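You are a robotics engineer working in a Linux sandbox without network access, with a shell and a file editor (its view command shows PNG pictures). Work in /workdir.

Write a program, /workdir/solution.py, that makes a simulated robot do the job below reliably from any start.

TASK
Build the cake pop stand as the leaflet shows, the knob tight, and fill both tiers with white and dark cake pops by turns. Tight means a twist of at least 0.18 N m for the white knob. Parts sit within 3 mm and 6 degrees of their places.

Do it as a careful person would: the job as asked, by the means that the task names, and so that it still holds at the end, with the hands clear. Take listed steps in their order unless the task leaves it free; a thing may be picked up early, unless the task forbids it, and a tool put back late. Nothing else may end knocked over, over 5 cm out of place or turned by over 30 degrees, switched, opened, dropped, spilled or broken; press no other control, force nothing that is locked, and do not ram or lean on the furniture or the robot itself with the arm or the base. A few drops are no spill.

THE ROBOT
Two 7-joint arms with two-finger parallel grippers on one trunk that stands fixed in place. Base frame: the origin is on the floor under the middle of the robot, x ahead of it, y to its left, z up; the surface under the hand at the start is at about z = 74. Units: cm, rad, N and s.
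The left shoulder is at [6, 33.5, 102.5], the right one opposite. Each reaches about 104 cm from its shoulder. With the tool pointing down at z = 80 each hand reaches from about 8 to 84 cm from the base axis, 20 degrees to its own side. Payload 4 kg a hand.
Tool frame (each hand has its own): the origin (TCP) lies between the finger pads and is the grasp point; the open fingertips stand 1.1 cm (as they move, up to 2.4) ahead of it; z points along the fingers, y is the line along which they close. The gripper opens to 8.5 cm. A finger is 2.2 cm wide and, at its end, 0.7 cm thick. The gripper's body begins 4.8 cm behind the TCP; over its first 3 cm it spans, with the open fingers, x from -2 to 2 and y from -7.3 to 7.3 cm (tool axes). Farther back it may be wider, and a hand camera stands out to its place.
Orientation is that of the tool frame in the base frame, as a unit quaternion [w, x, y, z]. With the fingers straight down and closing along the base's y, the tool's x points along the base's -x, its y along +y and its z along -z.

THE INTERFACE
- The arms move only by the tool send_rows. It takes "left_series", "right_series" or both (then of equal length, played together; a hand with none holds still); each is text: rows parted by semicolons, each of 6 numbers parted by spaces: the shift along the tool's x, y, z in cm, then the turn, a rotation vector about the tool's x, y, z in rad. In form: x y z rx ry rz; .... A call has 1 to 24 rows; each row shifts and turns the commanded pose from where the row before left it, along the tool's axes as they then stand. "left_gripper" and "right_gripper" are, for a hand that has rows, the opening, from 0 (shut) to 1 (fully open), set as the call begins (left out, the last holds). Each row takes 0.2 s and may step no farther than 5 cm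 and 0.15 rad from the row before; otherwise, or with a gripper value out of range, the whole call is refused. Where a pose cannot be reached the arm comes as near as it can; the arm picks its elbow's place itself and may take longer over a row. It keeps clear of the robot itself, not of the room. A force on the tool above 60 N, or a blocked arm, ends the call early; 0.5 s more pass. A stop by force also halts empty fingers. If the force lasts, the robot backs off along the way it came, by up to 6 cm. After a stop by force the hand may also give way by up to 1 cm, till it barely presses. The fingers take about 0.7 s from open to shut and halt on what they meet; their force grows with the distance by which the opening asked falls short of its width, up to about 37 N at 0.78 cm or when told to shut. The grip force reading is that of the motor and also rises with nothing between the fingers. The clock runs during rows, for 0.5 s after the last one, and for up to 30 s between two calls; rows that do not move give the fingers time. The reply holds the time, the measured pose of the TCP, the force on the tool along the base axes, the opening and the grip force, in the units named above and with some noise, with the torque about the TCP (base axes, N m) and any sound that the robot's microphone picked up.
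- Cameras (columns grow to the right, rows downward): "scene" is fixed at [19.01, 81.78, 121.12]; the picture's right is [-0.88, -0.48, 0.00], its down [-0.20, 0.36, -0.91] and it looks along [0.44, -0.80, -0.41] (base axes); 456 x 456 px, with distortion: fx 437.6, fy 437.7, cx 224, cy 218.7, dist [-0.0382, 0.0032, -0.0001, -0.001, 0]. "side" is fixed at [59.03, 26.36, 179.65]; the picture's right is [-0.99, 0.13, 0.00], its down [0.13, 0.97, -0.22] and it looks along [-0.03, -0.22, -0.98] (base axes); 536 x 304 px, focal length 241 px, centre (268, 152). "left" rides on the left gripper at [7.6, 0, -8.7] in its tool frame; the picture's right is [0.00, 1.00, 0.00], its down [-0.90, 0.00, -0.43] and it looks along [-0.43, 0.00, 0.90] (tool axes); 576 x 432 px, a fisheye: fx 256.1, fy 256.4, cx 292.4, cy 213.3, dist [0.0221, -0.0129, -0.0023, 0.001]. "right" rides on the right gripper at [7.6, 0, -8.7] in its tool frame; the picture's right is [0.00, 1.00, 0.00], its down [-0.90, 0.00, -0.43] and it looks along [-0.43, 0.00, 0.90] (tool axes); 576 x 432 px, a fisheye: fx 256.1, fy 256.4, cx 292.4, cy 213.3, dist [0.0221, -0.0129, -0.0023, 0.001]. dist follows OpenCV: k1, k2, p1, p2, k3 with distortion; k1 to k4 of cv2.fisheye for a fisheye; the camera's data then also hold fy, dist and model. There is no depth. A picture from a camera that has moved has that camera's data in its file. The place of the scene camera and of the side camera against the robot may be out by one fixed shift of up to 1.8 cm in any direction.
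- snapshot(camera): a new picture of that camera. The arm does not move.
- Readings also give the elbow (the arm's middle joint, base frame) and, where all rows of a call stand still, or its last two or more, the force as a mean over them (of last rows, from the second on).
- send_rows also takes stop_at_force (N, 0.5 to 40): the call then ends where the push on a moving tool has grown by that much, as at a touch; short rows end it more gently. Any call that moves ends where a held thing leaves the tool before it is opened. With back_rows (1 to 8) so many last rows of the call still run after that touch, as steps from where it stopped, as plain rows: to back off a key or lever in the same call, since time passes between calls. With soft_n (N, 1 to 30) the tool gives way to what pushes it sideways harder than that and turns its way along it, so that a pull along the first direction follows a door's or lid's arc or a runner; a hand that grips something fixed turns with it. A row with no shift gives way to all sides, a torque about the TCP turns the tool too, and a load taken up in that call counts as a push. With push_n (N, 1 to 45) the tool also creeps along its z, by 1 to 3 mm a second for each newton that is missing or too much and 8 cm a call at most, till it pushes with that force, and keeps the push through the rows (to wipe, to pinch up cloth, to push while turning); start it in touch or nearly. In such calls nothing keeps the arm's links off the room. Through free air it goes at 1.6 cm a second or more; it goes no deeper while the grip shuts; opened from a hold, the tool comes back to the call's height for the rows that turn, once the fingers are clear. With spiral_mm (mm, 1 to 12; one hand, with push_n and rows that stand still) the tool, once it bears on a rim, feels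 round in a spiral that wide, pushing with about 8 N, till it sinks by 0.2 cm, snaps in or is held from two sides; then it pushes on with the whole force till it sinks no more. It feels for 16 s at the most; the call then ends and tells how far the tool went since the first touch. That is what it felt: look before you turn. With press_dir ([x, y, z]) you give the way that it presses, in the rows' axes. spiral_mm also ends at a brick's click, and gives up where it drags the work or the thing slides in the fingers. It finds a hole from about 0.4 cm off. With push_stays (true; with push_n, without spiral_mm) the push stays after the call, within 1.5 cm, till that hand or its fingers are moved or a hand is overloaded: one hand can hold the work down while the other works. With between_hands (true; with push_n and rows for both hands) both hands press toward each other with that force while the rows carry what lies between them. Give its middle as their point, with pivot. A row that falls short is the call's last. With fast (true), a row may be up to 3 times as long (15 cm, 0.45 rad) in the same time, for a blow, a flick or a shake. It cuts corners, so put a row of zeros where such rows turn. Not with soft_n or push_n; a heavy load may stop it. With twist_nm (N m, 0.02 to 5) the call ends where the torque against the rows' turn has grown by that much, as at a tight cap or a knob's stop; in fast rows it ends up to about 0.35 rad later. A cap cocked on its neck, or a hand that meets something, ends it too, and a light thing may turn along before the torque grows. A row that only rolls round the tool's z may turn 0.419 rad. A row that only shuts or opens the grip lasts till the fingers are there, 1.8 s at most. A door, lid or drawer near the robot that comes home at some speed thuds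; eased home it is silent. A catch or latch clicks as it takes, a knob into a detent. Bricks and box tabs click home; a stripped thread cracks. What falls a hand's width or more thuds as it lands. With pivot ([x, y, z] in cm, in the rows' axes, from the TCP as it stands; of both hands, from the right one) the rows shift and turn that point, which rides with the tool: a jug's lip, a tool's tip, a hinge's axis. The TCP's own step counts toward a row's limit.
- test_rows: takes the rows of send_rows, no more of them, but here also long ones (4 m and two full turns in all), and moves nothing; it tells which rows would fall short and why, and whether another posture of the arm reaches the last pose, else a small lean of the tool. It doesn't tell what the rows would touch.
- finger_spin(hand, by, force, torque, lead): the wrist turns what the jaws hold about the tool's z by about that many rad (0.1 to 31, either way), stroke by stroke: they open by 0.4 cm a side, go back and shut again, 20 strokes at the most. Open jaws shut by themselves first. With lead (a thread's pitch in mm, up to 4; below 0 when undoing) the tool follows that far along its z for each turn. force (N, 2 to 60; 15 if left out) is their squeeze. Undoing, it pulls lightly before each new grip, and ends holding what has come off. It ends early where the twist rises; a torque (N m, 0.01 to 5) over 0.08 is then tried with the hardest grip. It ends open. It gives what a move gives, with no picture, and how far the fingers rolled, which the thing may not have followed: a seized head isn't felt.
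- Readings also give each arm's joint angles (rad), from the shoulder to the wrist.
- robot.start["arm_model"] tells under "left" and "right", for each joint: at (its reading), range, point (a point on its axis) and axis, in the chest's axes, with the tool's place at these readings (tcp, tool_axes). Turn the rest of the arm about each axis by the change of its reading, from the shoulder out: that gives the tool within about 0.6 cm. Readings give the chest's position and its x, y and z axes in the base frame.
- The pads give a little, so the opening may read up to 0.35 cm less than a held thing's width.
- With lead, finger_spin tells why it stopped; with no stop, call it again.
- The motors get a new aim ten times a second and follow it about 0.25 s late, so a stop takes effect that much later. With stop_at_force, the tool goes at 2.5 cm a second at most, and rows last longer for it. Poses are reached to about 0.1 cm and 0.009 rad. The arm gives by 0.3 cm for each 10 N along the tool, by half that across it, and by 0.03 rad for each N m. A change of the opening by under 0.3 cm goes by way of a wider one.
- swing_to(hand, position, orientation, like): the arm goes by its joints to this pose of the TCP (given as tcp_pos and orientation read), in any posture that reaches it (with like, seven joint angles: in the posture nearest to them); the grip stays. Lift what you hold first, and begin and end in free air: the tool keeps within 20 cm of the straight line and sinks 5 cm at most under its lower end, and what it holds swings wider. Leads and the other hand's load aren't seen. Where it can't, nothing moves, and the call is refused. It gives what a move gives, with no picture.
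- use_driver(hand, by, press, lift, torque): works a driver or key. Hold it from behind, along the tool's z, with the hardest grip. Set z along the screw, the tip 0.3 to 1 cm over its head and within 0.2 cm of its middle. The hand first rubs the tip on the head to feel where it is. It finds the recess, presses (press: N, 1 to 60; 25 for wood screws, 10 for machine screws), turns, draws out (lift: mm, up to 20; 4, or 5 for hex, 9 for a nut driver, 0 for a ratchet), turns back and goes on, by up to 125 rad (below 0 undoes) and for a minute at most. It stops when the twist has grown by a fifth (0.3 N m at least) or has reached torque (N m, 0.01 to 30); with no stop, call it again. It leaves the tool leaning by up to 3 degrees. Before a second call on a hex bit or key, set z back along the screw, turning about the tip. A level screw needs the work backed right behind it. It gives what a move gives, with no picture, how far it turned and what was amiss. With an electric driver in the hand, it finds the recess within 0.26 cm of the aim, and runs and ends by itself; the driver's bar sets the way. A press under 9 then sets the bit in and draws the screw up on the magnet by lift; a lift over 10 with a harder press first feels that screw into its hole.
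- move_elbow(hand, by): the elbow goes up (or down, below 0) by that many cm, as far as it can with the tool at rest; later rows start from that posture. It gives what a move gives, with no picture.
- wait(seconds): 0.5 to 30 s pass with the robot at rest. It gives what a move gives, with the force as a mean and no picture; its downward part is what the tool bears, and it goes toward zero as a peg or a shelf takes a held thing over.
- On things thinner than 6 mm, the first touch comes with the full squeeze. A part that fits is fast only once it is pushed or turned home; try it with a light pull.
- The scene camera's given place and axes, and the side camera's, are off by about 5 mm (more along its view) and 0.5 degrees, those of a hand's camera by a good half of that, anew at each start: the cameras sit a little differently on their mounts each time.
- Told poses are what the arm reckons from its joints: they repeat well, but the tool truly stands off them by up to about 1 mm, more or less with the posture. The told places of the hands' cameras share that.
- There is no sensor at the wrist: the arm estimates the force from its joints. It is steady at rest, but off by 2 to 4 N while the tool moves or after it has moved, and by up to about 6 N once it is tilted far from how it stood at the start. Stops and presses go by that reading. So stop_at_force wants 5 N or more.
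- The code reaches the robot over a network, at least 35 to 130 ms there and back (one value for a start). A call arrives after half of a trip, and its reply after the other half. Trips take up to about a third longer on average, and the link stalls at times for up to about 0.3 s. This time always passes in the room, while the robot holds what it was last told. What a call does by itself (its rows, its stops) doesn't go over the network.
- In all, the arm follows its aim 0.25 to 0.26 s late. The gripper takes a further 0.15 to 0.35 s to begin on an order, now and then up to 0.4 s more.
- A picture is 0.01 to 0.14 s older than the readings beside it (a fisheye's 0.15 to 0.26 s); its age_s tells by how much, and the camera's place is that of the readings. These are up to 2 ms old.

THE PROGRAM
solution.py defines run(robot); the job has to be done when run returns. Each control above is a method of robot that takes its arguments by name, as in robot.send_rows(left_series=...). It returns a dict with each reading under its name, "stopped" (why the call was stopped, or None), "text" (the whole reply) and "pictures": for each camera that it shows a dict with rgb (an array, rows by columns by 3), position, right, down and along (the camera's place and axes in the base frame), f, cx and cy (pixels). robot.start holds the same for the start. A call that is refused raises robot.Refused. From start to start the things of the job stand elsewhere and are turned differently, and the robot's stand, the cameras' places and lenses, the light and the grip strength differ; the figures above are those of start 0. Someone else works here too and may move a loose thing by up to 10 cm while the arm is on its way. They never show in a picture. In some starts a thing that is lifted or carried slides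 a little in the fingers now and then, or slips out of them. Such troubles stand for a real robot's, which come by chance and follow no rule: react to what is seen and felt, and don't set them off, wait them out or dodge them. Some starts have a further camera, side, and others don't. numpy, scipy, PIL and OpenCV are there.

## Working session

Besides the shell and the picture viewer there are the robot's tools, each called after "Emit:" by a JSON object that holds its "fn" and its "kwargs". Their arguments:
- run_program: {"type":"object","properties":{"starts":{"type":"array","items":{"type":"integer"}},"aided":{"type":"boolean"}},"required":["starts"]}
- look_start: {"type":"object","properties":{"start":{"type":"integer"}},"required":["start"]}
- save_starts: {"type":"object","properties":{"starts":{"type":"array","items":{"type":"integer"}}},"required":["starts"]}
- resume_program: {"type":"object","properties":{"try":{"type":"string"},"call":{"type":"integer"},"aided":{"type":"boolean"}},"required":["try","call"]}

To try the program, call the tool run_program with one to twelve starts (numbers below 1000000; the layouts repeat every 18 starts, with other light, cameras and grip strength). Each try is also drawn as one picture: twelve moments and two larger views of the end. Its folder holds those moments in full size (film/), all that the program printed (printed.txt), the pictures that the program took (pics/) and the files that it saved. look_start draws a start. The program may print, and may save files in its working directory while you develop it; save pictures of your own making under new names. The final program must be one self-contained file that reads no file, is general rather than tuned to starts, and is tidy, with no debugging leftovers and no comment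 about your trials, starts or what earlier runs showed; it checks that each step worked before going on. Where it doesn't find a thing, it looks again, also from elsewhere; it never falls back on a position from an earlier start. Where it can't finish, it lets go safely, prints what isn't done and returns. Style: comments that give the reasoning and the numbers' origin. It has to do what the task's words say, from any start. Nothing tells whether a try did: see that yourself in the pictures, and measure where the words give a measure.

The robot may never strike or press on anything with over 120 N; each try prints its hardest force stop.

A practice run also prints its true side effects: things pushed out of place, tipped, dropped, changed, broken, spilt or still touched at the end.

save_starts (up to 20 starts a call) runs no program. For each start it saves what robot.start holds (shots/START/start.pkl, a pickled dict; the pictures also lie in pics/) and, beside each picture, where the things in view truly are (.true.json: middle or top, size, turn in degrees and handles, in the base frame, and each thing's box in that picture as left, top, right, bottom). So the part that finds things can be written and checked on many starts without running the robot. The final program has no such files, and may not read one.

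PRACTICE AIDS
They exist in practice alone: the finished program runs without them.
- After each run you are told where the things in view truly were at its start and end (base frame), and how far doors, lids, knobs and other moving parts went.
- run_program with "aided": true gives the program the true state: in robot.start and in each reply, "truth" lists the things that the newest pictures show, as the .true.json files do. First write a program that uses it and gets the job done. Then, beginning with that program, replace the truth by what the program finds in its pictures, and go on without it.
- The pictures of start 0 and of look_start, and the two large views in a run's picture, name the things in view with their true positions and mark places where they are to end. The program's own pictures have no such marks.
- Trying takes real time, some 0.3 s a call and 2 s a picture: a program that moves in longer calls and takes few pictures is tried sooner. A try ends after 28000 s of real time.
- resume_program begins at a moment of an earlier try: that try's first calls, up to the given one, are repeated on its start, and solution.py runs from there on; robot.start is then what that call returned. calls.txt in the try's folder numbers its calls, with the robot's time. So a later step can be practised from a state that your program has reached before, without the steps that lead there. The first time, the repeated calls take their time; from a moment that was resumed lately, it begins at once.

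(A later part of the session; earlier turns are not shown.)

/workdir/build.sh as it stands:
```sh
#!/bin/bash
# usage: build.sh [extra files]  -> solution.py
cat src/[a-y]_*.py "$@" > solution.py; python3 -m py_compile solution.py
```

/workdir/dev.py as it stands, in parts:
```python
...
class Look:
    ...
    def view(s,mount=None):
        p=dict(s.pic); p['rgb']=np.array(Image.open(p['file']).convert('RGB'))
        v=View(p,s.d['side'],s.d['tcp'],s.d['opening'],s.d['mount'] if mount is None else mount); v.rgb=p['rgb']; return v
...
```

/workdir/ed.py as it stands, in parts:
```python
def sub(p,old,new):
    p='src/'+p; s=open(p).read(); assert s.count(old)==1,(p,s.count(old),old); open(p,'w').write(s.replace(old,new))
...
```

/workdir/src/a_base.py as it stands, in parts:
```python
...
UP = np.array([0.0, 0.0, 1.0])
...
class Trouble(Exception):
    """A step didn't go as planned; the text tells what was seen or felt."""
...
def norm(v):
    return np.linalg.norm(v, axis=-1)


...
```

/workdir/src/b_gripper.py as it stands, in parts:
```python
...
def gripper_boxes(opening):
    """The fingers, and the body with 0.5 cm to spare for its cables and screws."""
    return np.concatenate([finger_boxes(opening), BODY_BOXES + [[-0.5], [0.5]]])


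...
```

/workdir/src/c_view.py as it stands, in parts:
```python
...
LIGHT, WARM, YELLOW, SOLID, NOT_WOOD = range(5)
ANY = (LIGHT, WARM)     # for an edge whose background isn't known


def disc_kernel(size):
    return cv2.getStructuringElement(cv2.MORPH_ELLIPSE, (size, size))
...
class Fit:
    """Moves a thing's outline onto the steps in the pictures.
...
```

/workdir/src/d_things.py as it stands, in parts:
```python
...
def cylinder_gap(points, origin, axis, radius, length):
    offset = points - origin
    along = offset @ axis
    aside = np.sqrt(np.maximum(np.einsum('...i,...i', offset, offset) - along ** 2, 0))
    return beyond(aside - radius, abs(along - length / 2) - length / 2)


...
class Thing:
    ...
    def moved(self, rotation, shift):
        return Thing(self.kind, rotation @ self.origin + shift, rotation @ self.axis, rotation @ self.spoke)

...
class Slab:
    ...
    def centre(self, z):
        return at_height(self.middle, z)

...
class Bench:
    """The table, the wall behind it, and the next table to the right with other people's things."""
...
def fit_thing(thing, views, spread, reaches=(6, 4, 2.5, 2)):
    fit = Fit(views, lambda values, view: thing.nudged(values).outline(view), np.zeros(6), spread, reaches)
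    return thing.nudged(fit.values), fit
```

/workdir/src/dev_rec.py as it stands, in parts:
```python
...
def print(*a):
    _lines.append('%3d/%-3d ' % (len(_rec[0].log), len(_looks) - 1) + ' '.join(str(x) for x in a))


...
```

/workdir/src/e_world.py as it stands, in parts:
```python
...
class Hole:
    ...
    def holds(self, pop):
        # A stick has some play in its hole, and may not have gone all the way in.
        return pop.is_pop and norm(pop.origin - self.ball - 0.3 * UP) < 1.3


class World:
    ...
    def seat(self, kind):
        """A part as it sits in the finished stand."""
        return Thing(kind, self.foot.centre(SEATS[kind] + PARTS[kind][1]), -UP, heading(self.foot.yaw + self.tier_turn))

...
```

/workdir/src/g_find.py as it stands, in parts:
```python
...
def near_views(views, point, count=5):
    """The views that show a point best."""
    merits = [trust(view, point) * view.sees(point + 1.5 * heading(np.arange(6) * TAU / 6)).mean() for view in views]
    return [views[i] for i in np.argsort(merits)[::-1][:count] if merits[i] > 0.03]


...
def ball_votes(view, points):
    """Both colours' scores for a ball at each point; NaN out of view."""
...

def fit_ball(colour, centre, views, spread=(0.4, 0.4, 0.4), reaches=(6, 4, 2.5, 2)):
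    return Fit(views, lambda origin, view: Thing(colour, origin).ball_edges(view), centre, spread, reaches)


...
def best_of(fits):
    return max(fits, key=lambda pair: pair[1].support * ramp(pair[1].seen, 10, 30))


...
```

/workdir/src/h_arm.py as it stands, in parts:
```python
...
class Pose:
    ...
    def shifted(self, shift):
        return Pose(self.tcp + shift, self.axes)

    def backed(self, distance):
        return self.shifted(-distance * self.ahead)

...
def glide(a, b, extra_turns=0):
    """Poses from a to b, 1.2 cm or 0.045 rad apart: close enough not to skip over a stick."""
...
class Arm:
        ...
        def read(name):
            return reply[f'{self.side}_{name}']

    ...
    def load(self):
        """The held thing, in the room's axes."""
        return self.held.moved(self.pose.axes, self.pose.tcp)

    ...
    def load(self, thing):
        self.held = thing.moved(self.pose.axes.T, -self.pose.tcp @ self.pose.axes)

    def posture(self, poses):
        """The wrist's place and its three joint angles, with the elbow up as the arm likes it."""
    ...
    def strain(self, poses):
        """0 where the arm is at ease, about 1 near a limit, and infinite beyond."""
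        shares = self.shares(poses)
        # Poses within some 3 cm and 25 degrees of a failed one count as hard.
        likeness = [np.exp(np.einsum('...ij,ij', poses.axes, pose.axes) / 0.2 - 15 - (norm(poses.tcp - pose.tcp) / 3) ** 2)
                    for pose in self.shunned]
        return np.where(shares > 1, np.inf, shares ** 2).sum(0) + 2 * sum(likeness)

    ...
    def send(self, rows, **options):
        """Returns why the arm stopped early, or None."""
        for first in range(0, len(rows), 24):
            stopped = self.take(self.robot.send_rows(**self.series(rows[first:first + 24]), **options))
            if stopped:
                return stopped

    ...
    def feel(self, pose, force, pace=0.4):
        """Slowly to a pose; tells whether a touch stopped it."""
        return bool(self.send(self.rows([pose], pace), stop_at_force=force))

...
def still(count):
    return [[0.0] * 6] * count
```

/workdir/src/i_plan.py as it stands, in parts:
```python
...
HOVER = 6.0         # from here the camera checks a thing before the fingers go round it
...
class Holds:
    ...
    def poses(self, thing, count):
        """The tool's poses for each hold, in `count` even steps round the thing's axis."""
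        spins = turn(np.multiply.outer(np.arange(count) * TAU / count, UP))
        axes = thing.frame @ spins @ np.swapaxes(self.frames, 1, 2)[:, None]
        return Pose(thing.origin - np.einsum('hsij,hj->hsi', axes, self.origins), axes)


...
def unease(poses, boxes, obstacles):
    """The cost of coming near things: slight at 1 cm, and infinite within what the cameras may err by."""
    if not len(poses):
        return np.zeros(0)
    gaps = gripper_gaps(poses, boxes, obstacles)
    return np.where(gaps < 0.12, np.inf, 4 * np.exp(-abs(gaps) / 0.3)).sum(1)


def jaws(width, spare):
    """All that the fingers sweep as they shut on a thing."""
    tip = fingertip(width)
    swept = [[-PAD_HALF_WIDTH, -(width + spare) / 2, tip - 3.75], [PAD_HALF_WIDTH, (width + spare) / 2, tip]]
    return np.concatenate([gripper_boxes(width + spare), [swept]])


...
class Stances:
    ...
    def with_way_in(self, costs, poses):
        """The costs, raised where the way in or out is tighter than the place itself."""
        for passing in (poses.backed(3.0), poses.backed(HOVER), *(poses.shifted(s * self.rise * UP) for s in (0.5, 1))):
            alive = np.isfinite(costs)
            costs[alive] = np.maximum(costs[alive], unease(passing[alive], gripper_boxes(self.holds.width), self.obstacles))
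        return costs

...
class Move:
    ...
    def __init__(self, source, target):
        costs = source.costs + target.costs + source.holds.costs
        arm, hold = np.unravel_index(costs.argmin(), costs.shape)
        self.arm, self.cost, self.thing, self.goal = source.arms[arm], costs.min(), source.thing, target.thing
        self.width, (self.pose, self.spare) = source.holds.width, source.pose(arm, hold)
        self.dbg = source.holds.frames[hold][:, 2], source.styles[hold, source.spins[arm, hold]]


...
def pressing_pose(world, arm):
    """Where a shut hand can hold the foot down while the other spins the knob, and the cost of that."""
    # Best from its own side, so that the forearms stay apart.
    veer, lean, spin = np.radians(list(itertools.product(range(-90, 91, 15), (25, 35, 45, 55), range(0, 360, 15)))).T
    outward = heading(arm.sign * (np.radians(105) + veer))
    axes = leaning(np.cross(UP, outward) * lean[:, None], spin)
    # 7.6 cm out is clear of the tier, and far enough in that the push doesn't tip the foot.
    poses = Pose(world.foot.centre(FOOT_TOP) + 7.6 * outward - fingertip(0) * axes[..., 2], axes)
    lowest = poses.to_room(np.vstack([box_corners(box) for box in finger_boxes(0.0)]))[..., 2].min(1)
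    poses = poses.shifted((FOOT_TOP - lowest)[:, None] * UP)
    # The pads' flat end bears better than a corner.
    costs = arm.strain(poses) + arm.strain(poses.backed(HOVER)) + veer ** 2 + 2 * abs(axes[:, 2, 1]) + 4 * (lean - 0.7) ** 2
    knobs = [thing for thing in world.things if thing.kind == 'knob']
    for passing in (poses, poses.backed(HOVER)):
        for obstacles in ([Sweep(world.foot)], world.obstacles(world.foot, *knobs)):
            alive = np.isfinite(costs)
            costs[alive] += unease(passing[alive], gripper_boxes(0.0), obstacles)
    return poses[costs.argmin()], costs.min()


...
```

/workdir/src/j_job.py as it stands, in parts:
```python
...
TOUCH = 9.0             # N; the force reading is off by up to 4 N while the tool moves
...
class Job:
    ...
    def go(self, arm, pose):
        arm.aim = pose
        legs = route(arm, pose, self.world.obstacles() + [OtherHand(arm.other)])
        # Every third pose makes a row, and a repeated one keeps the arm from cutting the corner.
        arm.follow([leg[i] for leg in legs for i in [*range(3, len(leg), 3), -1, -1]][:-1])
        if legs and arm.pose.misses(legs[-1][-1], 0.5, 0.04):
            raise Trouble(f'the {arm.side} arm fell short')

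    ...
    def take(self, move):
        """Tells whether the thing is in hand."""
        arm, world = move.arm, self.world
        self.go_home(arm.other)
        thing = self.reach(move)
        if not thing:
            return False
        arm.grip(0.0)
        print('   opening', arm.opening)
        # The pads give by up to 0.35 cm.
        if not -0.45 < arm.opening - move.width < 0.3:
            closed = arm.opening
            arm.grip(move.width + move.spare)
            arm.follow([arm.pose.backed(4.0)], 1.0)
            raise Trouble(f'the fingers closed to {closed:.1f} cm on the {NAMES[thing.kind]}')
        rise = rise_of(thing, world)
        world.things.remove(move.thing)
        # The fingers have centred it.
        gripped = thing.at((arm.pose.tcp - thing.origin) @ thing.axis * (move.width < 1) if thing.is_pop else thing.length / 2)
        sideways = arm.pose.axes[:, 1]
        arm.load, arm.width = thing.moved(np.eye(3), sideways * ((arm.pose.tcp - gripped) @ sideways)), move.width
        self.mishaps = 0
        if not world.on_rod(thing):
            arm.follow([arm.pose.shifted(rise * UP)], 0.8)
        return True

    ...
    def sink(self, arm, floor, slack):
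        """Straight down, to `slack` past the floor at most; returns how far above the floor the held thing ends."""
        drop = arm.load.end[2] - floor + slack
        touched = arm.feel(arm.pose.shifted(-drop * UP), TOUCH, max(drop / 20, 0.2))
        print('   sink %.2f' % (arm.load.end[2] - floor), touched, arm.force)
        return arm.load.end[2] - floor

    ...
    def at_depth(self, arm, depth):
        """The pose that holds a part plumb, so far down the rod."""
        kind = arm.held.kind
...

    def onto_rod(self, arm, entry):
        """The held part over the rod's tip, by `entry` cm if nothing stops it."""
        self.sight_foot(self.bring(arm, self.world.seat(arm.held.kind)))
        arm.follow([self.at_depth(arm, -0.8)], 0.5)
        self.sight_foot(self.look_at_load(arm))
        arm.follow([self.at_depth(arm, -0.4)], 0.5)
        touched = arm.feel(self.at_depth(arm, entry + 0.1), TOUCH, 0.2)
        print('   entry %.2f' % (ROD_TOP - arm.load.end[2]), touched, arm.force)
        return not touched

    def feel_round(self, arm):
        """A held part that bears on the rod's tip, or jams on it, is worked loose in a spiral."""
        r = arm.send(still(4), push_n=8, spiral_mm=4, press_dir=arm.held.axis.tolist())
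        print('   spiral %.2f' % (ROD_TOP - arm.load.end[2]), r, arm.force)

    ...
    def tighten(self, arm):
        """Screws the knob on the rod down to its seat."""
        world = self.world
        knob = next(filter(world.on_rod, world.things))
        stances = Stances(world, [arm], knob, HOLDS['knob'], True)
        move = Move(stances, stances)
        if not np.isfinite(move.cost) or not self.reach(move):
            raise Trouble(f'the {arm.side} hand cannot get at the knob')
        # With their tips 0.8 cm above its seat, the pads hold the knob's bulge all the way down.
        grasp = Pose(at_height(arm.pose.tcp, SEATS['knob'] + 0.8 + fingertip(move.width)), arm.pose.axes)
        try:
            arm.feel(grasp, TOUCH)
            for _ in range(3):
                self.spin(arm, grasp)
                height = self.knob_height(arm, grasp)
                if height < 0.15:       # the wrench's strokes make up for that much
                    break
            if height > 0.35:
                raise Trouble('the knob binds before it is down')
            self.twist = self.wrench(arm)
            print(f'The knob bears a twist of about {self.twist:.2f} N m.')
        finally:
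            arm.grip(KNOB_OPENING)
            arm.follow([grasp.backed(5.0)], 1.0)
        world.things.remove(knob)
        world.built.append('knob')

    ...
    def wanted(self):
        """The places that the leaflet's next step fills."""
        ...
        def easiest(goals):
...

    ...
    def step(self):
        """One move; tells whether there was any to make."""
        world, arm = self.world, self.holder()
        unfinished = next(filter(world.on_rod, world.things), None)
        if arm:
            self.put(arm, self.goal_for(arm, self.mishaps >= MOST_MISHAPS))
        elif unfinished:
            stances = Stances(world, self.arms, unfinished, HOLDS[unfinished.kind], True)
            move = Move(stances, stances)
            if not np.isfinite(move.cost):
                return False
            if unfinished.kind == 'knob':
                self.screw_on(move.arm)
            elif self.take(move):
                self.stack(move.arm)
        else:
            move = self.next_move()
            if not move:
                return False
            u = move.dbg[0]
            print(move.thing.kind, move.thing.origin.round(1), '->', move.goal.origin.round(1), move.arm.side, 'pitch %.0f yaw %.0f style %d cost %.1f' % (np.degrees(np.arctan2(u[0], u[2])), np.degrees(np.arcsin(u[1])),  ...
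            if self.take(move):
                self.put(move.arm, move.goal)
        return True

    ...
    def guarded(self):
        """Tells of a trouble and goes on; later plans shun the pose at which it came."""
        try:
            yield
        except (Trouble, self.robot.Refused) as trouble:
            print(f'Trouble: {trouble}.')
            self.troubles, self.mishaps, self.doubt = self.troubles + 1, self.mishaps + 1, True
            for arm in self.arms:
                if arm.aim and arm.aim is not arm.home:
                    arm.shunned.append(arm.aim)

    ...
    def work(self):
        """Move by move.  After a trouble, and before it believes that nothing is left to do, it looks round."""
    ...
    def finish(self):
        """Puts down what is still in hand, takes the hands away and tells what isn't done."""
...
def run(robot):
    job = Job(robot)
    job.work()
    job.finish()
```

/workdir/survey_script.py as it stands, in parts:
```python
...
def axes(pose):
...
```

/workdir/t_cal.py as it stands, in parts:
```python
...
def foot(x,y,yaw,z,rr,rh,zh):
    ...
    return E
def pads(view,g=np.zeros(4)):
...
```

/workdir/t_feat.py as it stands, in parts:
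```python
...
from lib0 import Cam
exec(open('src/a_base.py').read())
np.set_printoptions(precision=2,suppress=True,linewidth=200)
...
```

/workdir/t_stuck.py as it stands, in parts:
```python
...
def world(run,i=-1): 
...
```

```bash
cd /workdir; sed -n 270,520p src/g_find.py; cat src/dev_rec.py; python3 -c "import pyflakes" ; python3 -c "import pycodestyle"
```

```text
        if norm(lying - ball.origin) < 0.55:
            ball.origin = fit_ball(ball.kind, lying, near, (0.3, 0.3, 1e-3), (3, 2)).values
        axis, _ = find_stick(near, world, ball.origin, [other.origin for other in balls])
        pops.append(Thing(ball.kind, ball.origin, axis))
    return pops


def still_stands(pop, views):
    """Whether any one near view shows a ball of the pop's colour where it stood."""
    points = pop.origin + np.vstack([np.zeros(3), 0.4 * heading(np.arange(6) * TAU / 6)])
    return any(np.any(ball_votes(view, points)[COLOURS.index(pop.kind)] > 0.55) for view in near_views(views, pop.origin))


def tier_at(middle, up, views):
    """The tier with the middle of its underside there, turned as its holes show."""
    tier = Thing('tier', middle + PARTS['tier'][1] * up, -up)
    yaw = hole_pattern_yaw(views, tier.at(HUB_HEIGHT), TIER_HOLE_RING, 4, up)
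    return Thing('tier', tier.origin, -up, shortest_turn(UP, up) @ heading(yaw))


def best_of(fits):
    return max(fits, key=lambda pair: pair[1].support * ramp(pair[1].seen, 10, 30))


def find_tier(views, world):
    """The loose tier, or None.  After a fall it may lean on the tray's rim, the foot or the column."""
    plan = fuse(views, GRID + (FOOT_TOP + 0.4) * UP, woodiness)
    # Over other wood the plan tells nothing, but some of the tier always stands out beyond it.
    plan[world.room(GRID + (FOOT_TOP - 0.3) * UP) < 0.3] = 0.5
    place = np.array([*best_disc(plan, TIER_RADIUS)[1:], TABLE + 2.0])
    near = near_views(views, place)
    if not near:
        return None
    tier, fit = fit_thing(tier_at(at_height(place, TABLE + 0.2), UP, near), near, [0.5, 0.5, 0.3, 1e-4, 1e-4, 0.05])
    print('   tier', place, tier.origin, fit.seen, '%.2f' % fit.support)
    if fit.support < 0.6:
        guesses = [tier_at(*world.bed(place + shift, TIER_RADIUS), near) for shift in level_patch(1, 1).reshape(-1, 3)]
        tier, fit = best_of([(tier, fit)] + [fit_thing(guess, near, [0.6] * 3 + [0.1] * 3, (9, 6, 4, 2.5, 2)) for guess in guesses])
        print('   tilted tier', tier.origin, tier.axis, fit.seen, '%.2f' % fit.support)
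    return tier if fit.support > 0.55 else None


def resting_poses(kind, place):
    """How a small part may rest on a flat place: on an end, or on its side."""
    radius, length = PARTS[kind]
    # Only the knob's two ends differ.  The others count as pointing away from the robot.
    axes = np.vstack([-UP, heading(np.radians(np.arange(-75, 90, 30)))])
    return [Thing(kind, place + (length / 2 if axis[2] else radius) * UP - length / 2 * axis, axis)
            for axis in ([*axes, *-axes] if kind == 'knob' else axes)]


def find_part(kind, views, world):
    """The column, the collar or the knob; None if it isn't seen."""
    radius, length = PARTS[kind]

    def likeness(view, points):
        if kind == 'collar':
            return ndimage.gaussian_filter(ramp(view.read(YELLOW, points), 0.2, 0.45), 3, truncate=2)
        return bright_disc(view, points, radius - 0.25 * (kind == 'knob'))

    def is_free(thing):
        return all(other.gap(thing.at(length / 2)) > 0.45 for other in world.obstacles()[1:])

    # Its highest face shows best, and that is about as high whether it stands or lies.
    faces = GRID + (world.floor(GRID + ROD_TOP * UP)[..., None] + length / 2 + radius) * UP
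    found = []
    for place in peaks(fuse(views, faces, likeness) * (world.room(faces) > 0), 0.2, 4):
        place = at_height(place, world.floor(place + ROD_TOP * UP))
        middle = place + radius * UP
        near = near_views([view for view in views if not world.hides(view, middle)], middle)
        if near:
            thing, fit = best_of(fit_thing(guess, near, [0.4, 0.4, 1e-3, 1e-3, 1e-3, 0.25])
                                 for guess in resting_poses(kind, place))
            # It may also lean on something.
            leaning_thing, free_fit = fit_thing(thing, near, [0.3, 0.3, 0.4, 0.2, 0.2, 0.2])
            print('   part', kind, thing.at(length / 2), thing.axis, fit.seen, '%.2f' % fit.support, leaning_thing.at(length / 2), leaning_thing.axis, '%.2f' % free_fit.support)
            found.append((leaning_thing, free_fit) if free_fit.support > fit.support + 0.15 else (thing, fit))
    # The knob passes for the column with a support of up to 0.5; the column is found first.
    found = [(thing, fit) for thing, fit in found if fit.support > 0.53 and is_free(thing)]
    return best_of(found)[0] if found else None


def find_on_rod(kind, views, world, stuck=False):
    """A part that sits on its seat, or else one that has stuck cocked on its way there; or None."""
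    seat = world.seat(kind)
    near, fits = near_views(views, seat.origin), []
    spread = [0.4, 0.4, 0.4, 0.15, 0.15, 0.05] if stuck else [0.1, 0.1, 0.4, 1e-3, 1e-3, 0.02]
    for height in np.arange(ROD_TOP, SEATS[kind], -0.8) if stuck else [SEATS[kind]]:
        guess = seat.moved(np.eye(3), (height - SEATS[kind]) * UP)
        fits.append(fit_thing(tier_at(guess.end, UP, near) if kind == 'tier' else guess, near, spread, (9, 6, 4, 2.5, 2)))
    thing, fit = best_of(fits)
    print('   on rod', kind, thing.end, thing.axis, fit.seen, '%.2f' % fit.support)
    # The hub and the collar pass for a knob with a support of up to 0.55, and the best of many guesses has to do better too.
    return thing if fit.support > (0.65 if stuck or kind == 'knob' else 0.45) and world.on_rod(thing) else None


# ------------------------------------------------------------------ second looks

def hide_thing(view, thing):
    if thing.is_pop:
        view.hide(ball_outline(thing.origin, BALL_RADIUS, view, 16, None, 0).points)
        view.hide(np.vstack([edge.points for edge in flanks(thing.origin, thing.end, STICK_RADIUS, view, 2, None, 0)]))
    else:
        view.hide(thing.beads()[:, :3])


def resight(thing, view, world):
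    """A resting thing anew from one close picture, or None if it is no longer there.

    What it rests on gives its height, which one picture could not.
    """
    def outline(values, view):
        edges = placed(values).ball_edges(view) if thing.is_pop else placed(values).outline(view)
        return [edge.only(~world.hides(view, edge.points)) for edge in edges]

    def placed(values):
        return thing.nudged(np.array([*values[:2], 0, 0, 0, values[2]]))

    fit = Fit([view], outline, np.zeros(3), [0.4, 0.4, 0.15 if thing.toppled else 0.06], (9, 6, 4, 2.5, 2))
    print('   resight', thing.kind, fit.values.round(2), fit.seen, '%.2f' % fit.support)
    if fit.seen < 12 or fit.support < 0.4 or norm(fit.values[:2]) > 0.9:
        return None
    seen, hole = placed(fit.values), world.hole_of(thing)
    if hole:
        return Thing(seen.kind, seen.origin, hole.mouth - hole.depth * UP - seen.origin)
    if seen.is_pop:
        balls = [other.origin for other in world.things if other.is_pop]
        axis, score = find_stick([view], world, seen.origin, balls)
        print('   lying stick %.2f was %.2f' % (score, stick_scores([view], world, seen.origin, seen.axis[None], balls)[0]), 'turned %.1f' % np.degrees(angle_between(axis, seen.axis)), (axis - seen.axis).round(2))
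        if score > max(stick_scores([view], world, seen.origin, seen.axis[None], balls)[0] + 0.15, 0.4):
            return Thing(seen.kind, seen.origin, axis)
    return seen


def sight_held(arm, view):
    """The held thing as the hand's camera shows it, or None.

    Between the pads a thing can slide, pivot and roll, but it stays in the middle.  One
    picture tells depth poorly, so a shift is put down to the thing's weight where it can be.
    """
    load, sideways = arm.load, arm.pose.axes[:, 1]
    down = unit(sideways * sideways[2] - UP)
    lever = load.origin - arm.pose.tcp - (fingertip(arm.width) - 1) * arm.pose.ahead

    def placed(values):
        slide, drift, pivot, roll = values
        shift = slide * down + drift * np.cross(sideways, down) + turn(pivot * sideways) @ lever - lever
        return load.nudged(np.concatenate([shift, pivot * sideways + roll * load.axis]))

    def outline(values, view):
        return placed(values).ball_edges(view) if load.is_pop else placed(values).outline(view)

    def merit(fit):
        return fit.support * ramp(fit.seen, 6, 14) - 0.15 * norm(fit.values[:2]) - 0.5 * abs(fit.values[2])

    def best_fit(slides, drifts, pivots, spread):
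        # The tier's hub rolls by up to 10 degrees as the fingers shut.
        starts = itertools.product(slides, drifts, pivots, (0, -0.15, 0.15) if load.kind == 'tier' else (0,))
        return max((Fit([view], outline, start, spread, swell=1.5 if load.is_pop else 0.5) for start in starts), key=merit)

    # A grasp is off by about 0.1 cm in any direction; three times that is a slide.
    fit = best_fit([0], [0], [0], [0.1, 0.1, 0.004, 0.06])
    print('   held', load.kind, fit.values.round(2), fit.error.round(2), fit.seen, '%.2f %.2f' % (fit.support, fit.swell))
    if fit.support < 0.55 or norm(fit.values[:2]) > 0.3:
        slid = best_fit([0, 0.5, 1.0], [0], [0], [0.25, 0.08, 0.004, 0.06])
        print('   slid?', slid.values.round(2), slid.error.round(2), slid.seen, '%.2f %.2f' % (slid.support, slid.swell))
        fit = slid if merit(slid) > merit(fit) - 0.05 else fit
    if fit.support < 0.5:
        # A ball looks the same however it has pivoted.
        ball = load.is_pop and arm.width > 1
        loose = best_fit([0, 0.5, 1.0], [-0.5, 0, 0.5], [0] if ball else [-0.25, 0, 0.25],
                         [0.25, 0.25, 0.004 if ball else 0.1, 0.06])
        print('   loose?', loose.values.round(2), loose.error.round(2), loose.seen, '%.2f %.2f' % (loose.support, loose.swell))
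        fit = loose if merit(loose) > merit(fit) + 0.15 else fit
    if merit(fit) > 0.3:
        return placed(fit.values)


def sight_stick(pop, view, world):
    """A held pop with its stick as the picture shows it, or None.  The tip has to show against wood."""
    if not view.mark_wood(pop.end):
        return None
    axes = directions(120000)
    axes = axes[angle_between(axes, pop.axis) < 0.35]
    balls = [thing.origin for thing in world.things + [pop] if thing.is_pop]
    tips = pop.origin + STICK_LENGTH * axes
    sights = unit(tips - view.position)
    aside = unit(np.cross(axes, sights))
    onward = np.cross(sights, aside)

    points = pop.origin + np.linspace(3, STICK_LENGTH - 0.3, 10)[:, None, None] * axes
    light, warm = ([view.read(channel, points + 0.45 * side * aside) for side in (0, 1, -1)] for channel in (LIGHT, WARM))
    whiter = (np.minimum(*warm[1:]) - warm[0]) / 0.3
    # Against the table the shaft is lighter or darker, as the light falls.
    apart = np.maximum(light[0] - np.maximum(*light[1:]), np.minimum(*light[1:]) - light[0]) / 0.12
    # In deep shade it merely differs from the wood on both sides.
    unlike = [view.read(NOT_WOOD, points + 0.45 * side * aside) for side in (0, 1, -1)]
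    evidence = np.maximum.reduce([whiter, apart * (abs(warm[0]) < 0.25), unlike[0] - np.maximum(*unlike[1:])]).clip(0, 1)
    evidence[over_balls(points, balls, view)] = np.nan
    shaft = np.nansum(evidence, 0) / (np.isfinite(evidence).sum(0) + 1)

    # The stick ends where there is wood all round it.
    last = [tips - distance * onward for distance in (0, 0.2, 0.4)]
    past = [tips + 0.42 * (np.cos(angle) * onward + np.sin(angle) * aside) for angle in (-1.4, -0.7, 0, 0, 0.7, 1.4)]
    ending = np.nan_to_num(view.read(NOT_WOOD, np.array(last)).mean(0) - view.read(NOT_WOOD, np.array(past)).mean(0))

    # A hole in line with the stick would pass for its tip.
    ending[over_spots(tips, [hole.mouth for hole in world.holes()], 0.6, view)] = -1

    # Other sticks are in view too, so the farther it has turned, the clearer it has to show.
    best = np.argmax(shaft + ending - 2 * angle_between(axes, pop.axis))
    guess = Thing(pop.kind, pop.origin, axes[best])

    def placed(values):
        return guess.nudged(np.concatenate([np.zeros(3), guess.frame[:, :2] @ values]))

    fit = Fit([view], lambda values, view: placed(values).tip_edges(view), np.zeros(2), [0.03, 0.03], (3, 2.5, 2))
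    print('   stick', '%.2f %.2f' % (shaft[best], ending[best]), fit.values.round(3), fit.seen, '%.2f %.2f' % (fit.support, fit.swell), 'turned %.1f' % np.degrees(angle_between(placed(fit.values).axis, pop.axis)))
    if shaft[best] > 0.35 and ending[best] > 0.45 and fit.support > 0.55:
        return placed(fit.values)


def sight_slab(slab, view, world):
    """The foot or the block anew from one picture, or None if it is no longer there."""
    for thing in world.things + [world.seat(kind) for kind in world.built]:
        hide_thing(view, thing)
    seen, fit = fit_slab(slab, [view], (0.4, 0.4, 0.02), (9, 6, 4, 2.5, 2))
    print('   slab', (seen.values - slab.values).round(2), fit.seen, '%.2f' % fit.support)
    return seen if fit.support > 0.4 else None


def sight_hole(hole, view):
    """A hole's mouth by the middle of its dark spot, or None.  The dark begins 0.15 cm down, under the countersink."""
    shifts = level_patch(1.0, 0.04)
    light = view.read(LIGHT, hole.mouth - 0.15 * UP + shifts)
    if np.isfinite(light).mean() < 0.4:
        return None
    shade = np.nan_to_num(1 - light / np.nanmedian(light))
    smooth = ndimage.gaussian_filter(shade, 2.5)
    darkest = np.unravel_index(np.argmax(smooth - 0.1 * norm(shifts) ** 2), smooth.shape)
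    spot = norm(shifts - shifts[darkest])
    weights = np.maximum(shade - 0.55 * smooth[darkest], 0) * (spot < 0.45)
    if smooth[darkest] > 0.25 and norm(shifts[darkest]) < 0.75 and np.isfinite(light[spot < 0.25]).all():
        print('   hole', np.average(shifts.reshape(-1, 3), 0, weights.ravel()).round(2), '%.2f' % smooth[darkest])
        return hole.mouth + np.average(shifts.reshape(-1, 3), 0, weights.ravel())


class Recorder:
    """Development only: logs every call and reply (without the pixels)."""
    def __init__(self, robot):
        self._robot = robot
        self.start = robot.start
        self.Refused = robot.Refused
        self.log = [('start', {}, self._slim(robot.start))]
        self.t = 0

    @staticmethod
    def _slim(r):
        out = dict(r)
        out['pictures'] = {c: {k: v for k, v in p.items() if k != 'rgb'} for c, p in r['pictures'].items()}
        return out

    def __getattr__(self, name):
        def call(**kw):
            try:
                r = getattr(self._robot, name)(**kw)
            except self.Refused as e:
                self.log.append((name, kw, str(e)))
                raise
            self.log.append((name, kw, self._slim(r)))
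            self.t = r.get('t', self.t)
            import time; self.log[-1][2]['wall'] = time.time()
            return r
        return call


_run, _print, _lines, _rec, _looks, _look, _init = run, print, [], [], [], Arm.look, Job.__init__


def print(*a):
    _lines.append('%3d/%-3d ' % (len(_rec[0].log), len(_looks) - 1) + ' '.join(str(x) for x in a))


def _plain(t):
    return t and (t.kind, t.origin.copy(), t.axis.copy(), t.spoke.copy())


def _job_init(self, robot):
    _rec.append(self)
    _init(self, robot)


def _arm_look(self):
    import sys
    view, w, f = _look(self), _rec[1].world, sys._getframe(1)
    slabs = {n: getattr(w, n) and getattr(w, n).values.copy() for n in ('foot', 'block', 'tray', 'leaflet', 'cup')}
    about = {n: _plain(v) for n, v in f.f_locals.items() if isinstance(v, Thing)}
    _looks.append(dict(call=len(_rec[0].log) - 1, side=self.side, tcp=self.pose.tcp.copy(), axes=self.pose.axes.copy(), opening=self.opening,
                       mount=self.mount.copy(), held=_plain(self.held), width=self.width, slabs=slabs, things=[_plain(t) for t in w.things], built=list(w.built),
                       tier_turn=w.tier_turn, caller=f.f_code.co_name + '<' + f.f_back.f_code.co_name, about=about))
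    return view


Arm.look, Job.__init__ = _arm_look, _job_init


def run(robot):
    import pickle, traceback
    rec = Recorder(robot); _rec.append(rec)
    np.set_printoptions(precision=2, suppress=True, linewidth=200)
    try:
        _run(rec)
    except Exception:
        _lines.append(traceback.format_exc()); _print(_lines[-1][-300:])
    finally:
        pickle.dump(rec.log, open('log.pkl', 'wb'))
        pickle.dump(_looks, open('looks.pkl', 'wb'))
        open('dev.txt', 'w').write('\n'.join(_lines) + '\n')
        _print('\n'.join(l for l in _lines if l[8:9] not in ' ' and ' -> ' not in l and not l.startswith('Traceback'))[-700:])Traceback (most recent call last):
  File "<string>", line 1, in <module>
    import pyflakes
ModuleNotFoundError: No module named 'pyflakes'
Traceback (most recent call last):
  File "<string>", line 1, in <module>
    import pycodestyle
ModuleNotFoundError: No module named 'pycodestyle'
```

```bash
cd /workdir; cp -r src bak/src_022; for f in src/[a-y]_*.py; do grep -n -v "print('   " $f | awk -v f=$f '{l=$0; sub(/^[0-9]+:/,"",l); if (length(l)>120) print f": "$0}'; done; head -8 src/d_things.py; grep -n "\.force\|\.error\|\.swell\|\.misses\b" src/[a-y]_*.py | grep -v "print('   " | cut -c1-150
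```

```text
src/e_world.py: 55:        found = [Bench(self.leaflet)] + [slab for slab in (self.foot, self.block, self.tray, self.leaflet, self.cup) if slab]
src/g_find.py: 280:    return any(np.any(ball_votes(view, points)[COLOURS.index(pop.kind)] > 0.55) for view in near_views(views, pop.origin))
src/g_find.py: 307:        tier, fit = best_of([(tier, fit)] + [fit_thing(guess, near, [0.6] * 3 + [0.1] * 3, (9, 6, 4, 2.5, 2)) for guess in guesses])
src/g_find.py: 359:        fits.append(fit_thing(tier_at(guess.end, UP, near) if kind == 'tier' else guess, near, spread, (9, 6, 4, 2.5, 2)))
src/g_find.py: 362:    # The hub and the collar pass for a knob with a support of up to 0.55, and the best of many guesses has to do better too.
src/g_find.py: 428:        return max((Fit([view], outline, start, spread, swell=1.5 if load.is_pop else 0.5) for start in starts), key=merit)
src/g_find.py: 461:    light, warm = ([view.read(channel, points + 0.45 * side * aside) for side in (0, 1, -1)] for channel in (LIGHT, WARM))
src/g_find.py: 467:    evidence = np.maximum.reduce([whiter, apart * (abs(warm[0]) < 0.25), unlike[0] - np.maximum(*unlike[1:])]).clip(0, 1)
src/h_arm.py: 136:        likeness = [np.exp(np.einsum('...ij,ij', poses.axes, pose.axes) / 0.2 - 15 - (norm(poses.tcp - pose.tcp) / 3) ** 2)
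src/i_plan.py: 164:        # Most poses fail at the table, which is quick to test.  A rod that goes through the thing may be between the jaws.
src/i_plan.py: 189:            costs[alive] = np.maximum(costs[alive], unease(passing[alive], gripper_boxes(self.holds.width), self.obstacles))
src/i_plan.py: 316:        return np.minimum.reduce([cylinder_gap(points, self.foot.centre(z), UP, radius, 20) for z, radius in self.STEPS]) - 2.5
src/i_plan.py: 333:    costs = arm.strain(poses) + arm.strain(poses.backed(HOVER)) + veer ** 2 + 2 * abs(axes[:, 2, 1]) + 4 * (lean - 0.7) ** 2
src/i_plan.py: 401:        return min((glide(a, b, turns) for turns in (0, 1, -1)), key=lambda leg: abs(np.unwrap(arm.posture(leg)[3])).max())
src/j_job.py: 93:                places += [(foot.middle[0] - CAMERA_PLACE[0] + dx, foot.middle[1] + 4 * arm.sign, 104, 0) for dx in (4, -4)]
src/j_job.py: 217:        gripped = thing.at((arm.pose.tcp - thing.origin) @ thing.axis * (move.width < 1) if thing.is_pop else thing.length / 2)
src/j_job.py: 292:        costs = 3 * off_the_wood + np.maximum(2 * nearer, -0.4 * nearer) - 3 * np.minimum(room, 0.5) - np.minimum(in_view, 1)
src/j_job.py: 571:        goal = easiest([goal for goal in self.wanted() if goal.kind == kind and arm.width > 1 and not rest]) or easiest(places)
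src/j_job.py: 629:            print(move.thing.kind, move.thing.origin.round(1), '->', move.goal.origin.round(1), move.arm.side, 'pitch %.0f yaw %.0f style %d cost %.1f' % (np.degrees(np.arctan2(u[0], u[2])), np.degrees(np.arcsin(u[1])), move.dbg[1], move.cost))


# ------------------------------------------------------------------ the things of the job
# All sizes are in cm, measured from pictures and by touch.

TABLE = 74.0
TRAY_HALF = np.array([10.0, 11.5])
TRAY_FLOOR, TRAY_RIM = TABLE + 0.4, TABLE + 1.1
src/c_view.py:209:        self.error = np.sqrt(np.diag(np.linalg.inv(weighted @ jacobian + np.eye(len(state)))))[:-1] * spread
src/c_view.py:210:        self.swell = state[-1] * width[-1]
src/c_view.py:211:        self.misses = np.where(clarity, gap - jacobian @ state, np.nan)[seen]
src/h_arm.py:87:        self.force, self.moment = np.array(read('wrist_force')), np.array(read('moment'))
src/i_plan.py:422:    return [arm.within_reach(leg) for leg in legs if leg[0].misses(leg[-1], 0.02, 0.002) or len(leg) > 2]
src/j_job.py:51:        if legs and arm.pose.misses(legs[-1][-1], 0.5, 0.04):
src/j_job.py:55:        if arm.pose.misses(arm.home, 1.0, 0.1):
src/j_job.py:63:        if arm.pose.misses(arm.home, 1.0, 0.1) or abs(arm.joints - EASY_JOINTS).max() > 0.9:
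src/j_job.py:85:        for arm in sorted(self.arms, key=lambda arm: not arm.pose.misses(arm.home, 1.0, 0.1)):
```

```bash
cd /workdir; cat > e_tidy.py <<'EOF'
from ed import *

doc = '''"""Builds the cake pop stand and fills it with white and dark cake pops by turns.

The leaflet's order is: column, tier (hub up), collar and knob onto the foot's rod, then
the four upper pops, then the six lower ones.

Seeing   Only the hand cameras are used, since they come near enough for a tenth of a
         centimetre.  Each is first calibrated on its own finger pads.  A survey takes
         six pictures a hand, finds every thing by its colour and shape, and fits its
         outline to the edges in the pictures.
Planning Each move is chosen among many holds, for both arms, by how far the joints stay
         from their limits and the gripper from everything known to be on the table.  A
         thing that lies awkwardly is set down on the way and taken anew.
Doing    A thing is looked at before it is gripped, in the fingers, and after it has been
         let go.  The last centimetre is always felt.  While one hand screws the knob on
         and feels its twist, the other holds the foot down.
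Trouble  A check that fails raises Trouble.  The robot then looks round again and plans
         from what it finds, and it does the same before it calls the job done.

Units are cm, rad, N and N m, in the robot's base frame unless a comment says otherwise.
"""
'''
s = open('src/a_base.py').read()
open('src/a_base.py', 'w').write(doc + s)

sub('e_world.py', """        found = [Bench(self.leaflet)] + [slab for slab in (self.foot, self.block, self.tray, self.leaflet, self.cup) if slab]
        return found + [self.seat(kind) for kind in self.built]
""", """        slabs = [slab for slab in (self.foot, self.block, self.tray, self.leaflet, self.cup) if slab]
        return [Bench(self.leaflet)] + slabs + [self.seat(kind) for kind in self.built]
""")
sub('g_find.py', """    return any(np.any(ball_votes(view, points)[COLOURS.index(pop.kind)] > 0.55) for view in near_views(views, pop.origin))
""", """    colour = COLOURS.index(pop.kind)
    return any(np.any(ball_votes(view, points)[colour] > 0.55) for view in near_views(views, pop.origin))
""")
sub('c_view.py', """ANY = (LIGHT, WARM)     # for an edge whose background isn't known
""", """ANY = (LIGHT, WARM)     # for an edge whose background isn't known
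# How far, in pixels, each round of a fit looks for an edge: from a good guess, and from a rough one.
NEAR, FAR = (6, 4, 2.5, 2), (9, 6, 4, 2.5, 2)
""")
import glob
for f in sorted(glob.glob('src/[d-y]_*.py')):
    s = open(f).read()
    s = s.replace('(9, 6, 4, 2.5, 2)', 'FAR').replace('reaches=(6, 4, 2.5, 2)', 'reaches=NEAR')
    open(f, 'w').write(s)
sub('c_view.py', 'reaches=(6, 4, 2.5, 2)', 'reaches=NEAR')
sub('g_find.py', """        tier, fit = best_of([(tier, fit)] + [fit_thing(guess, near, [0.6] * 3 + [0.1] * 3, FAR) for guess in guesses])
""", """        tilted = [fit_thing(guess, near, [0.6] * 3 + [0.1] * 3, FAR) for guess in guesses]
        tier, fit = best_of([(tier, fit)] + tilted)
""")
sub('g_find.py', """    # The hub and the collar pass for a knob with a support of up to 0.55, and the best of many guesses has to do better too.
""", """    # The hub and the collar share about half of a knob's outline, and the best of many
    # guesses fits a little by chance, so these two cases have to do better.
""")
sub('g_find.py', """    # The knob passes for the column with a support of up to 0.5; the column is found first.
""", """    # The knob shares about half of the column's outline; the column is found first.
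""")
sub('g_find.py', """        return max((Fit([view], outline, start, spread, swell=1.5 if load.is_pop else 0.5) for start in starts), key=merit)
""", """        swell = 1.5 if load.is_pop else 0.5
        return max((Fit([view], outline, start, spread, swell=swell) for start in starts), key=merit)
""")
sub('g_find.py', """    light, warm = ([view.read(channel, points + 0.45 * side * aside) for side in (0, 1, -1)] for channel in (LIGHT, WARM))
    whiter = (np.minimum(*warm[1:]) - warm[0]) / 0.3
""", """    light, warm, unlike = ([view.read(channel, points + 0.45 * side * aside) for side in (0, 1, -1)]
                           for channel in (LIGHT, WARM, NOT_WOOD))
    whiter = (np.minimum(*warm[1:]) - warm[0]) / 0.3
""")
sub('g_find.py', """    unlike = [view.read(NOT_WOOD, points + 0.45 * side * aside) for side in (0, 1, -1)]
    evidence = np.maximum.reduce([whiter, apart * (abs(warm[0]) < 0.25), unlike[0] - np.maximum(*unlike[1:])]).clip(0, 1)
""", """    differs = unlike[0] - np.maximum(*unlike[1:])
    evidence = np.maximum.reduce([whiter, apart * (abs(warm[0]) < 0.25), differs]).clip(0, 1)
""")
sub('h_arm.py', """        likeness = [np.exp(np.einsum('...ij,ij', poses.axes, pose.axes) / 0.2 - 15 - (norm(poses.tcp - pose.tcp) / 3) ** 2)
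                    for pose in self.shunned]
""", """        likeness = [np.exp((np.einsum('...ij,ij', poses.axes, pose.axes) - 3) / 0.2)
                    * np.exp(-(norm(poses.tcp - pose.tcp) / 3) ** 2) for pose in self.shunned]
""")
sub('i_plan.py', """        # Most poses fail at the table, which is quick to test.  A rod that goes through the thing may be between the jaws.
        table, *others = self.obstacles
""", """        # Most poses fail at the table, which is quick to test, so that comes first.
        table, *others = self.obstacles
        # A rod that goes through the thing may be between the jaws.
""")
sub('i_plan.py', """        for passing in (poses.backed(3.0), poses.backed(HOVER), *(poses.shifted(s * self.rise * UP) for s in (0.5, 1))):
            alive = np.isfinite(costs)
            costs[alive] = np.maximum(costs[alive], unease(passing[alive], gripper_boxes(self.holds.width), self.obstacles))
""", """        boxes, lifted = gripper_boxes(self.holds.width), [poses.shifted(share * self.rise * UP) for share in (0.5, 1)]
        for passing in (poses.backed(3.0), poses.backed(HOVER), *lifted):
            alive = np.isfinite(costs)
            costs[alive] = np.maximum(costs[alive], unease(passing[alive], boxes, self.obstacles))
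""")
sub('i_plan.py', """        return np.minimum.reduce([cylinder_gap(points, self.foot.centre(z), UP, radius, 20) for z, radius in self.STEPS]) - 2.5
""", """        gaps = [cylinder_gap(points, self.foot.centre(z), UP, radius, 20) for z, radius in self.STEPS]
        return np.minimum.reduce(gaps) - 2.5
""")
sub('i_plan.py', """    # The pads' flat end bears better than a corner.
    costs = arm.strain(poses) + arm.strain(poses.backed(HOVER)) + veer ** 2 + 2 * abs(axes[:, 2, 1]) + 4 * (lean - 0.7) ** 2
""", """    costs = arm.strain(poses) + arm.strain(poses.backed(HOVER)) + veer ** 2 + 4 * (lean - 0.7) ** 2
    costs += 2 * abs(axes[:, 2, 1])     # the pads' flat end bears better than a corner
""")
sub('i_plan.py', """        return min((glide(a, b, turns) for turns in (0, 1, -1)), key=lambda leg: abs(np.unwrap(arm.posture(leg)[3])).max())
""", """        legs = [glide(a, b, turns) for turns in (0, 1, -1)]
        return min(legs, key=lambda leg: abs(np.unwrap(arm.posture(leg)[3])).max())
""")
sub('j_job.py', """                places += [(foot.middle[0] - CAMERA_PLACE[0] + dx, foot.middle[1] + 4 * arm.sign, 104, 0) for dx in (4, -4)]
""", """                x, y, _ = foot.middle
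                places += [(x - CAMERA_PLACE[0] + dx, y + 4 * arm.sign, 104, 0) for dx in (4, -4)]
""")
sub('j_job.py', """        # The fingers have centred it.
        gripped = thing.at((arm.pose.tcp - thing.origin) @ thing.axis * (move.width < 1) if thing.is_pop else thing.length / 2)
        sideways = arm.pose.axes[:, 1]
        arm.load, arm.width = thing.moved(np.eye(3), sideways * ((arm.pose.tcp - gripped) @ sideways)), move.width
        self.mishaps = 0
""", """        # The fingers have centred what they closed on: a part, a ball or a stick.
        along = (arm.pose.tcp - thing.origin) @ thing.axis * (move.width < 1) if thing.is_pop else thing.length / 2
        sideways = arm.pose.axes[:, 1]
        arm.load = thing.moved(np.eye(3), sideways * ((arm.pose.tcp - thing.at(along)) @ sideways))
        arm.width, self.mishaps = move.width, 0
""")
sub('j_job.py', """        costs = 3 * off_the_wood + np.maximum(2 * nearer, -0.4 * nearer) - 3 * np.minimum(room, 0.5) - np.minimum(in_view, 1)
        beside = poses[costs.argmin()]
""", """        # On the camera's side the stick would hide the hole, and on the far side seem to stand in it.
        hiding = np.maximum(2 * nearer, -0.4 * nearer)
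        beside = poses[np.argmin(3 * off_the_wood + hiding - 3 * np.minimum(room, 0.5) - np.minimum(in_view, 1))]
""")
sub('j_job.py', """        goal = easiest([goal for goal in self.wanted() if goal.kind == kind and arm.width > 1 and not rest]) or easiest(places)
""", """        wanted = [goal for goal in self.wanted() if goal.kind == kind and arm.width > 1 and not rest]
        goal = easiest(wanted) or easiest(places)
""")
sub('j_job.py', """        knob = next(filter(world.on_rod, world.things))
        stances""", """        knob = next(filter(world.on_rod, world.things), None)
        if not knob:
            raise Trouble('the knob is not on the rod')
        stances""")
sub('j_job.py', """        \"\"\"Tells of a trouble and goes on; later plans shun the pose at which it came.\"\"\"
        try:
            yield
        except (Trouble, self.robot.Refused) as trouble:
""", """        \"\"\"Tells of a trouble and goes on; later plans shun the pose at which it came.

        A search or a fit that is left with nothing to work on ends in a ValueError.
        \"\"\"
        try:
            yield
        except (Trouble, self.robot.Refused, ValueError) as trouble:
""")
sub('j_job.py', """    job.work()
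    job.finish()
""", """    try:
        job.work()
    finally:
        job.finish()
""")
EOF
PYTHONPATH=. python3 e_tidy.py
cat > final.py <<'EOF'
"""Builds solution.py from src without the development prints."""
import glob, re, py_compile
s = ''.join(open(f).read() for f in sorted(glob.glob('src/[a-y]_*.py')))
drop = ("print('   ", 'u = move.dbg', 'self.dbg =', 'print(move.thing.kind', 'self.error =', 'self.swell =', 'self.misses = np')
s = '\n'.join(l for l in s.split('\n') if not l.strip().startswith(drop))
for a, b in [("        r = arm.send(still(4), push_n=8", "        arm.send(still(4), push_n=8"),
             ("        touched = arm.feel(arm.pose.shifted(-drop * UP)", "        arm.feel(arm.pose.shifted(-drop * UP)"),
             ("        touched = arm.feel(self.at_depth(arm, entry + 0.1), TOUCH, 0.2)\n        return not touched\n",
              "        return not arm.feel(self.at_depth(arm, entry + 0.1), TOUCH, 0.2)\n"),
             ("        self.force, self.moment = np.array(read('wrist_force')), np.array(read('moment'))\n",
              "        self.moment = np.array(read('moment'))\n")]:
    assert s.count(a) == 1, a
    s = s.replace(a, b)
open('solution.py', 'w').write(s)
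py_compile.compile('solution.py', doraise=True)
print(len(s.split('\n')), 'lines; long:', [i + 1 for i, l in enumerate(s.split('\n')) if len(l) > 120])
EOF
cat > lint.py <<'EOF'
import ast, re, sys, builtins, symtable
src = open('solution.py').read(); tree = ast.parse(src)
words = re.findall(r'[A-Za-z_]\w*', re.sub(r'#.*', '', src))
from collections import Counter
c = Counter(words)
for n in ast.walk(tree):
    if isinstance(n, (ast.FunctionDef, ast.ClassDef)) and c[n.name] < 2: print('unused def', n.name)
    if isinstance(n, ast.Attribute) and isinstance(n.ctx, ast.Store) and c[n.attr] < 2: print('unused attr', n.attr)
    if isinstance(n, ast.FunctionDef):
        st = {x.id for x in ast.walk(n) if isinstance(x, ast.Name) and isinstance(x.ctx, ast.Store)}
        ld = {x.id for x in ast.walk(n) if isinstance(x, ast.Name) and isinstance(x.ctx, ast.Load)}
        for v in st - ld - {'_'}: print('unused local', n.name, v)
        for a in n.args.args:
            if a.arg not in ld and a.arg not in ('self', 'cls'): print('unused arg', n.name, a.arg)
top = symtable.symtable(src, 's', 'exec')
names = {s.get_name() for s in top.get_symbols() if s.is_assigned() or s.is_imported() or s.is_namespace()}
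for v in names:
    if c[v] < 2 and v != 'run': print('unused global', v)
def walk(t):
    for s in t.get_symbols():
        if s.is_global() and s.get_name() not in names and not hasattr(builtins, s.get_name()): print('undefined', t.get_name(), s.get_name())
    for k in t.get_children(): walk(k)
walk(top)
EOF
python3 final.py; python3 lint.py; grep -n "print(" solution.py; grep -n -i "start[s ]\|trial\|run \|tries" solution.py | grep "#\|\"\"\"" | cut -c1-170; sed -n 1,30p t_mock.py
```

```text
2718 lines; long: []
unused def run
unused arg outline view
unused def __getitem__
unused def __len__
2531:            print(f'The knob bears a twist of about {self.twist:.2f} N m.')
2661:            print(f'Trouble: {trouble}.')
2709:        print('Not done: ' + ', '.join(undone) + '.' if undone else 'The stand is built and filled.')
2049:# Where a stick tries for its hole, in cm along the camera's view and across it.  It finds
"""Job logic with perfect sight and a kinematic robot."""
from dev import *
import dev, builtins, traceback
G=dev.__dict__
class Mock:
    class Refused(Exception): pass
    def __init__(s):
        s.p={'left':Pose([42,17,108.],DOWN),'right':Pose([49,-22,105.],DOWN)}; s.o={'left':8.5,'right':8.5}; s.t=0; s.job=None; s.start=s.reply(); s.worst=0
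    def reply(s,**k):
        r=dict(stopped=None,text='',t=s.t)
        for h,p in s.p.items():
            r.update({h+'_tcp_pos':p.tcp.copy(),h+'_orientation':np.roll(Rotation.from_matrix(p.axes).as_quat(),1),h+'_grip_width':s.o[h],h+"_joint angles":EASY_JOINTS,h+'_wrist_force':[0,0,0],h+'_moment':[0,0,0],h+'_grasp_force':30})
        r.update(k); return r
    def swing_to(s,hand,position,orientation,like):
        s.p[hand]=Pose(position,Rotation.from_quat(np.roll(orientation,-1)).as_matrix()); s.t+=7; return s.reply()
    def finger_spin(s,hand,by,**k):
        s.t+=50; return s.reply(**{'fingers rolled':12,'stopped':'tight'})
    def send_rows(s,**k):
        for h in s.p:
            if h+'_series' not in k: continue
            rows=np.array([[float(x) for x in r.split()] for r in k[h+'_series'].split(';')]); assert len(rows)<=24 and norm(rows[:,:3]).max()<=5 and norm(rows[:,3:5]).max()<=.15 and abs(rows[:,5]).max()<=.419
            s.t+=.7+.2*len(rows); arm=s.job.arms[h=='right']
            for r in rows:
                p=s.p[h]; pv=np.array(k.get('pivot',[0,0,0.])); R=turn(r[3:]); s.p[h]=Pose(p.tcp+p.axes@(r[:3]+pv-R@pv),p.axes@R)
                w,ro,be,tw=arm.posture(s.p[h]); 
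                if norm(w-arm.shoulder)>72 or abs(tw)>2.95 or be>2.0 or abs(ro)>2.5: s.bad.add('%s st%.0f r%.1f b%.1f t%.1f'%(h[0],norm(w-arm.shoulder),ro,be,tw))
            if h+'_gripper' in k:
                g=k[h+'_gripper']; assert 0<=g<=1; s.o[h]=g*8.5 if g else s.width.get(h,0)
        return s.reply(stopped='torque' if 'twist_nm' in k else None)
class V:
```

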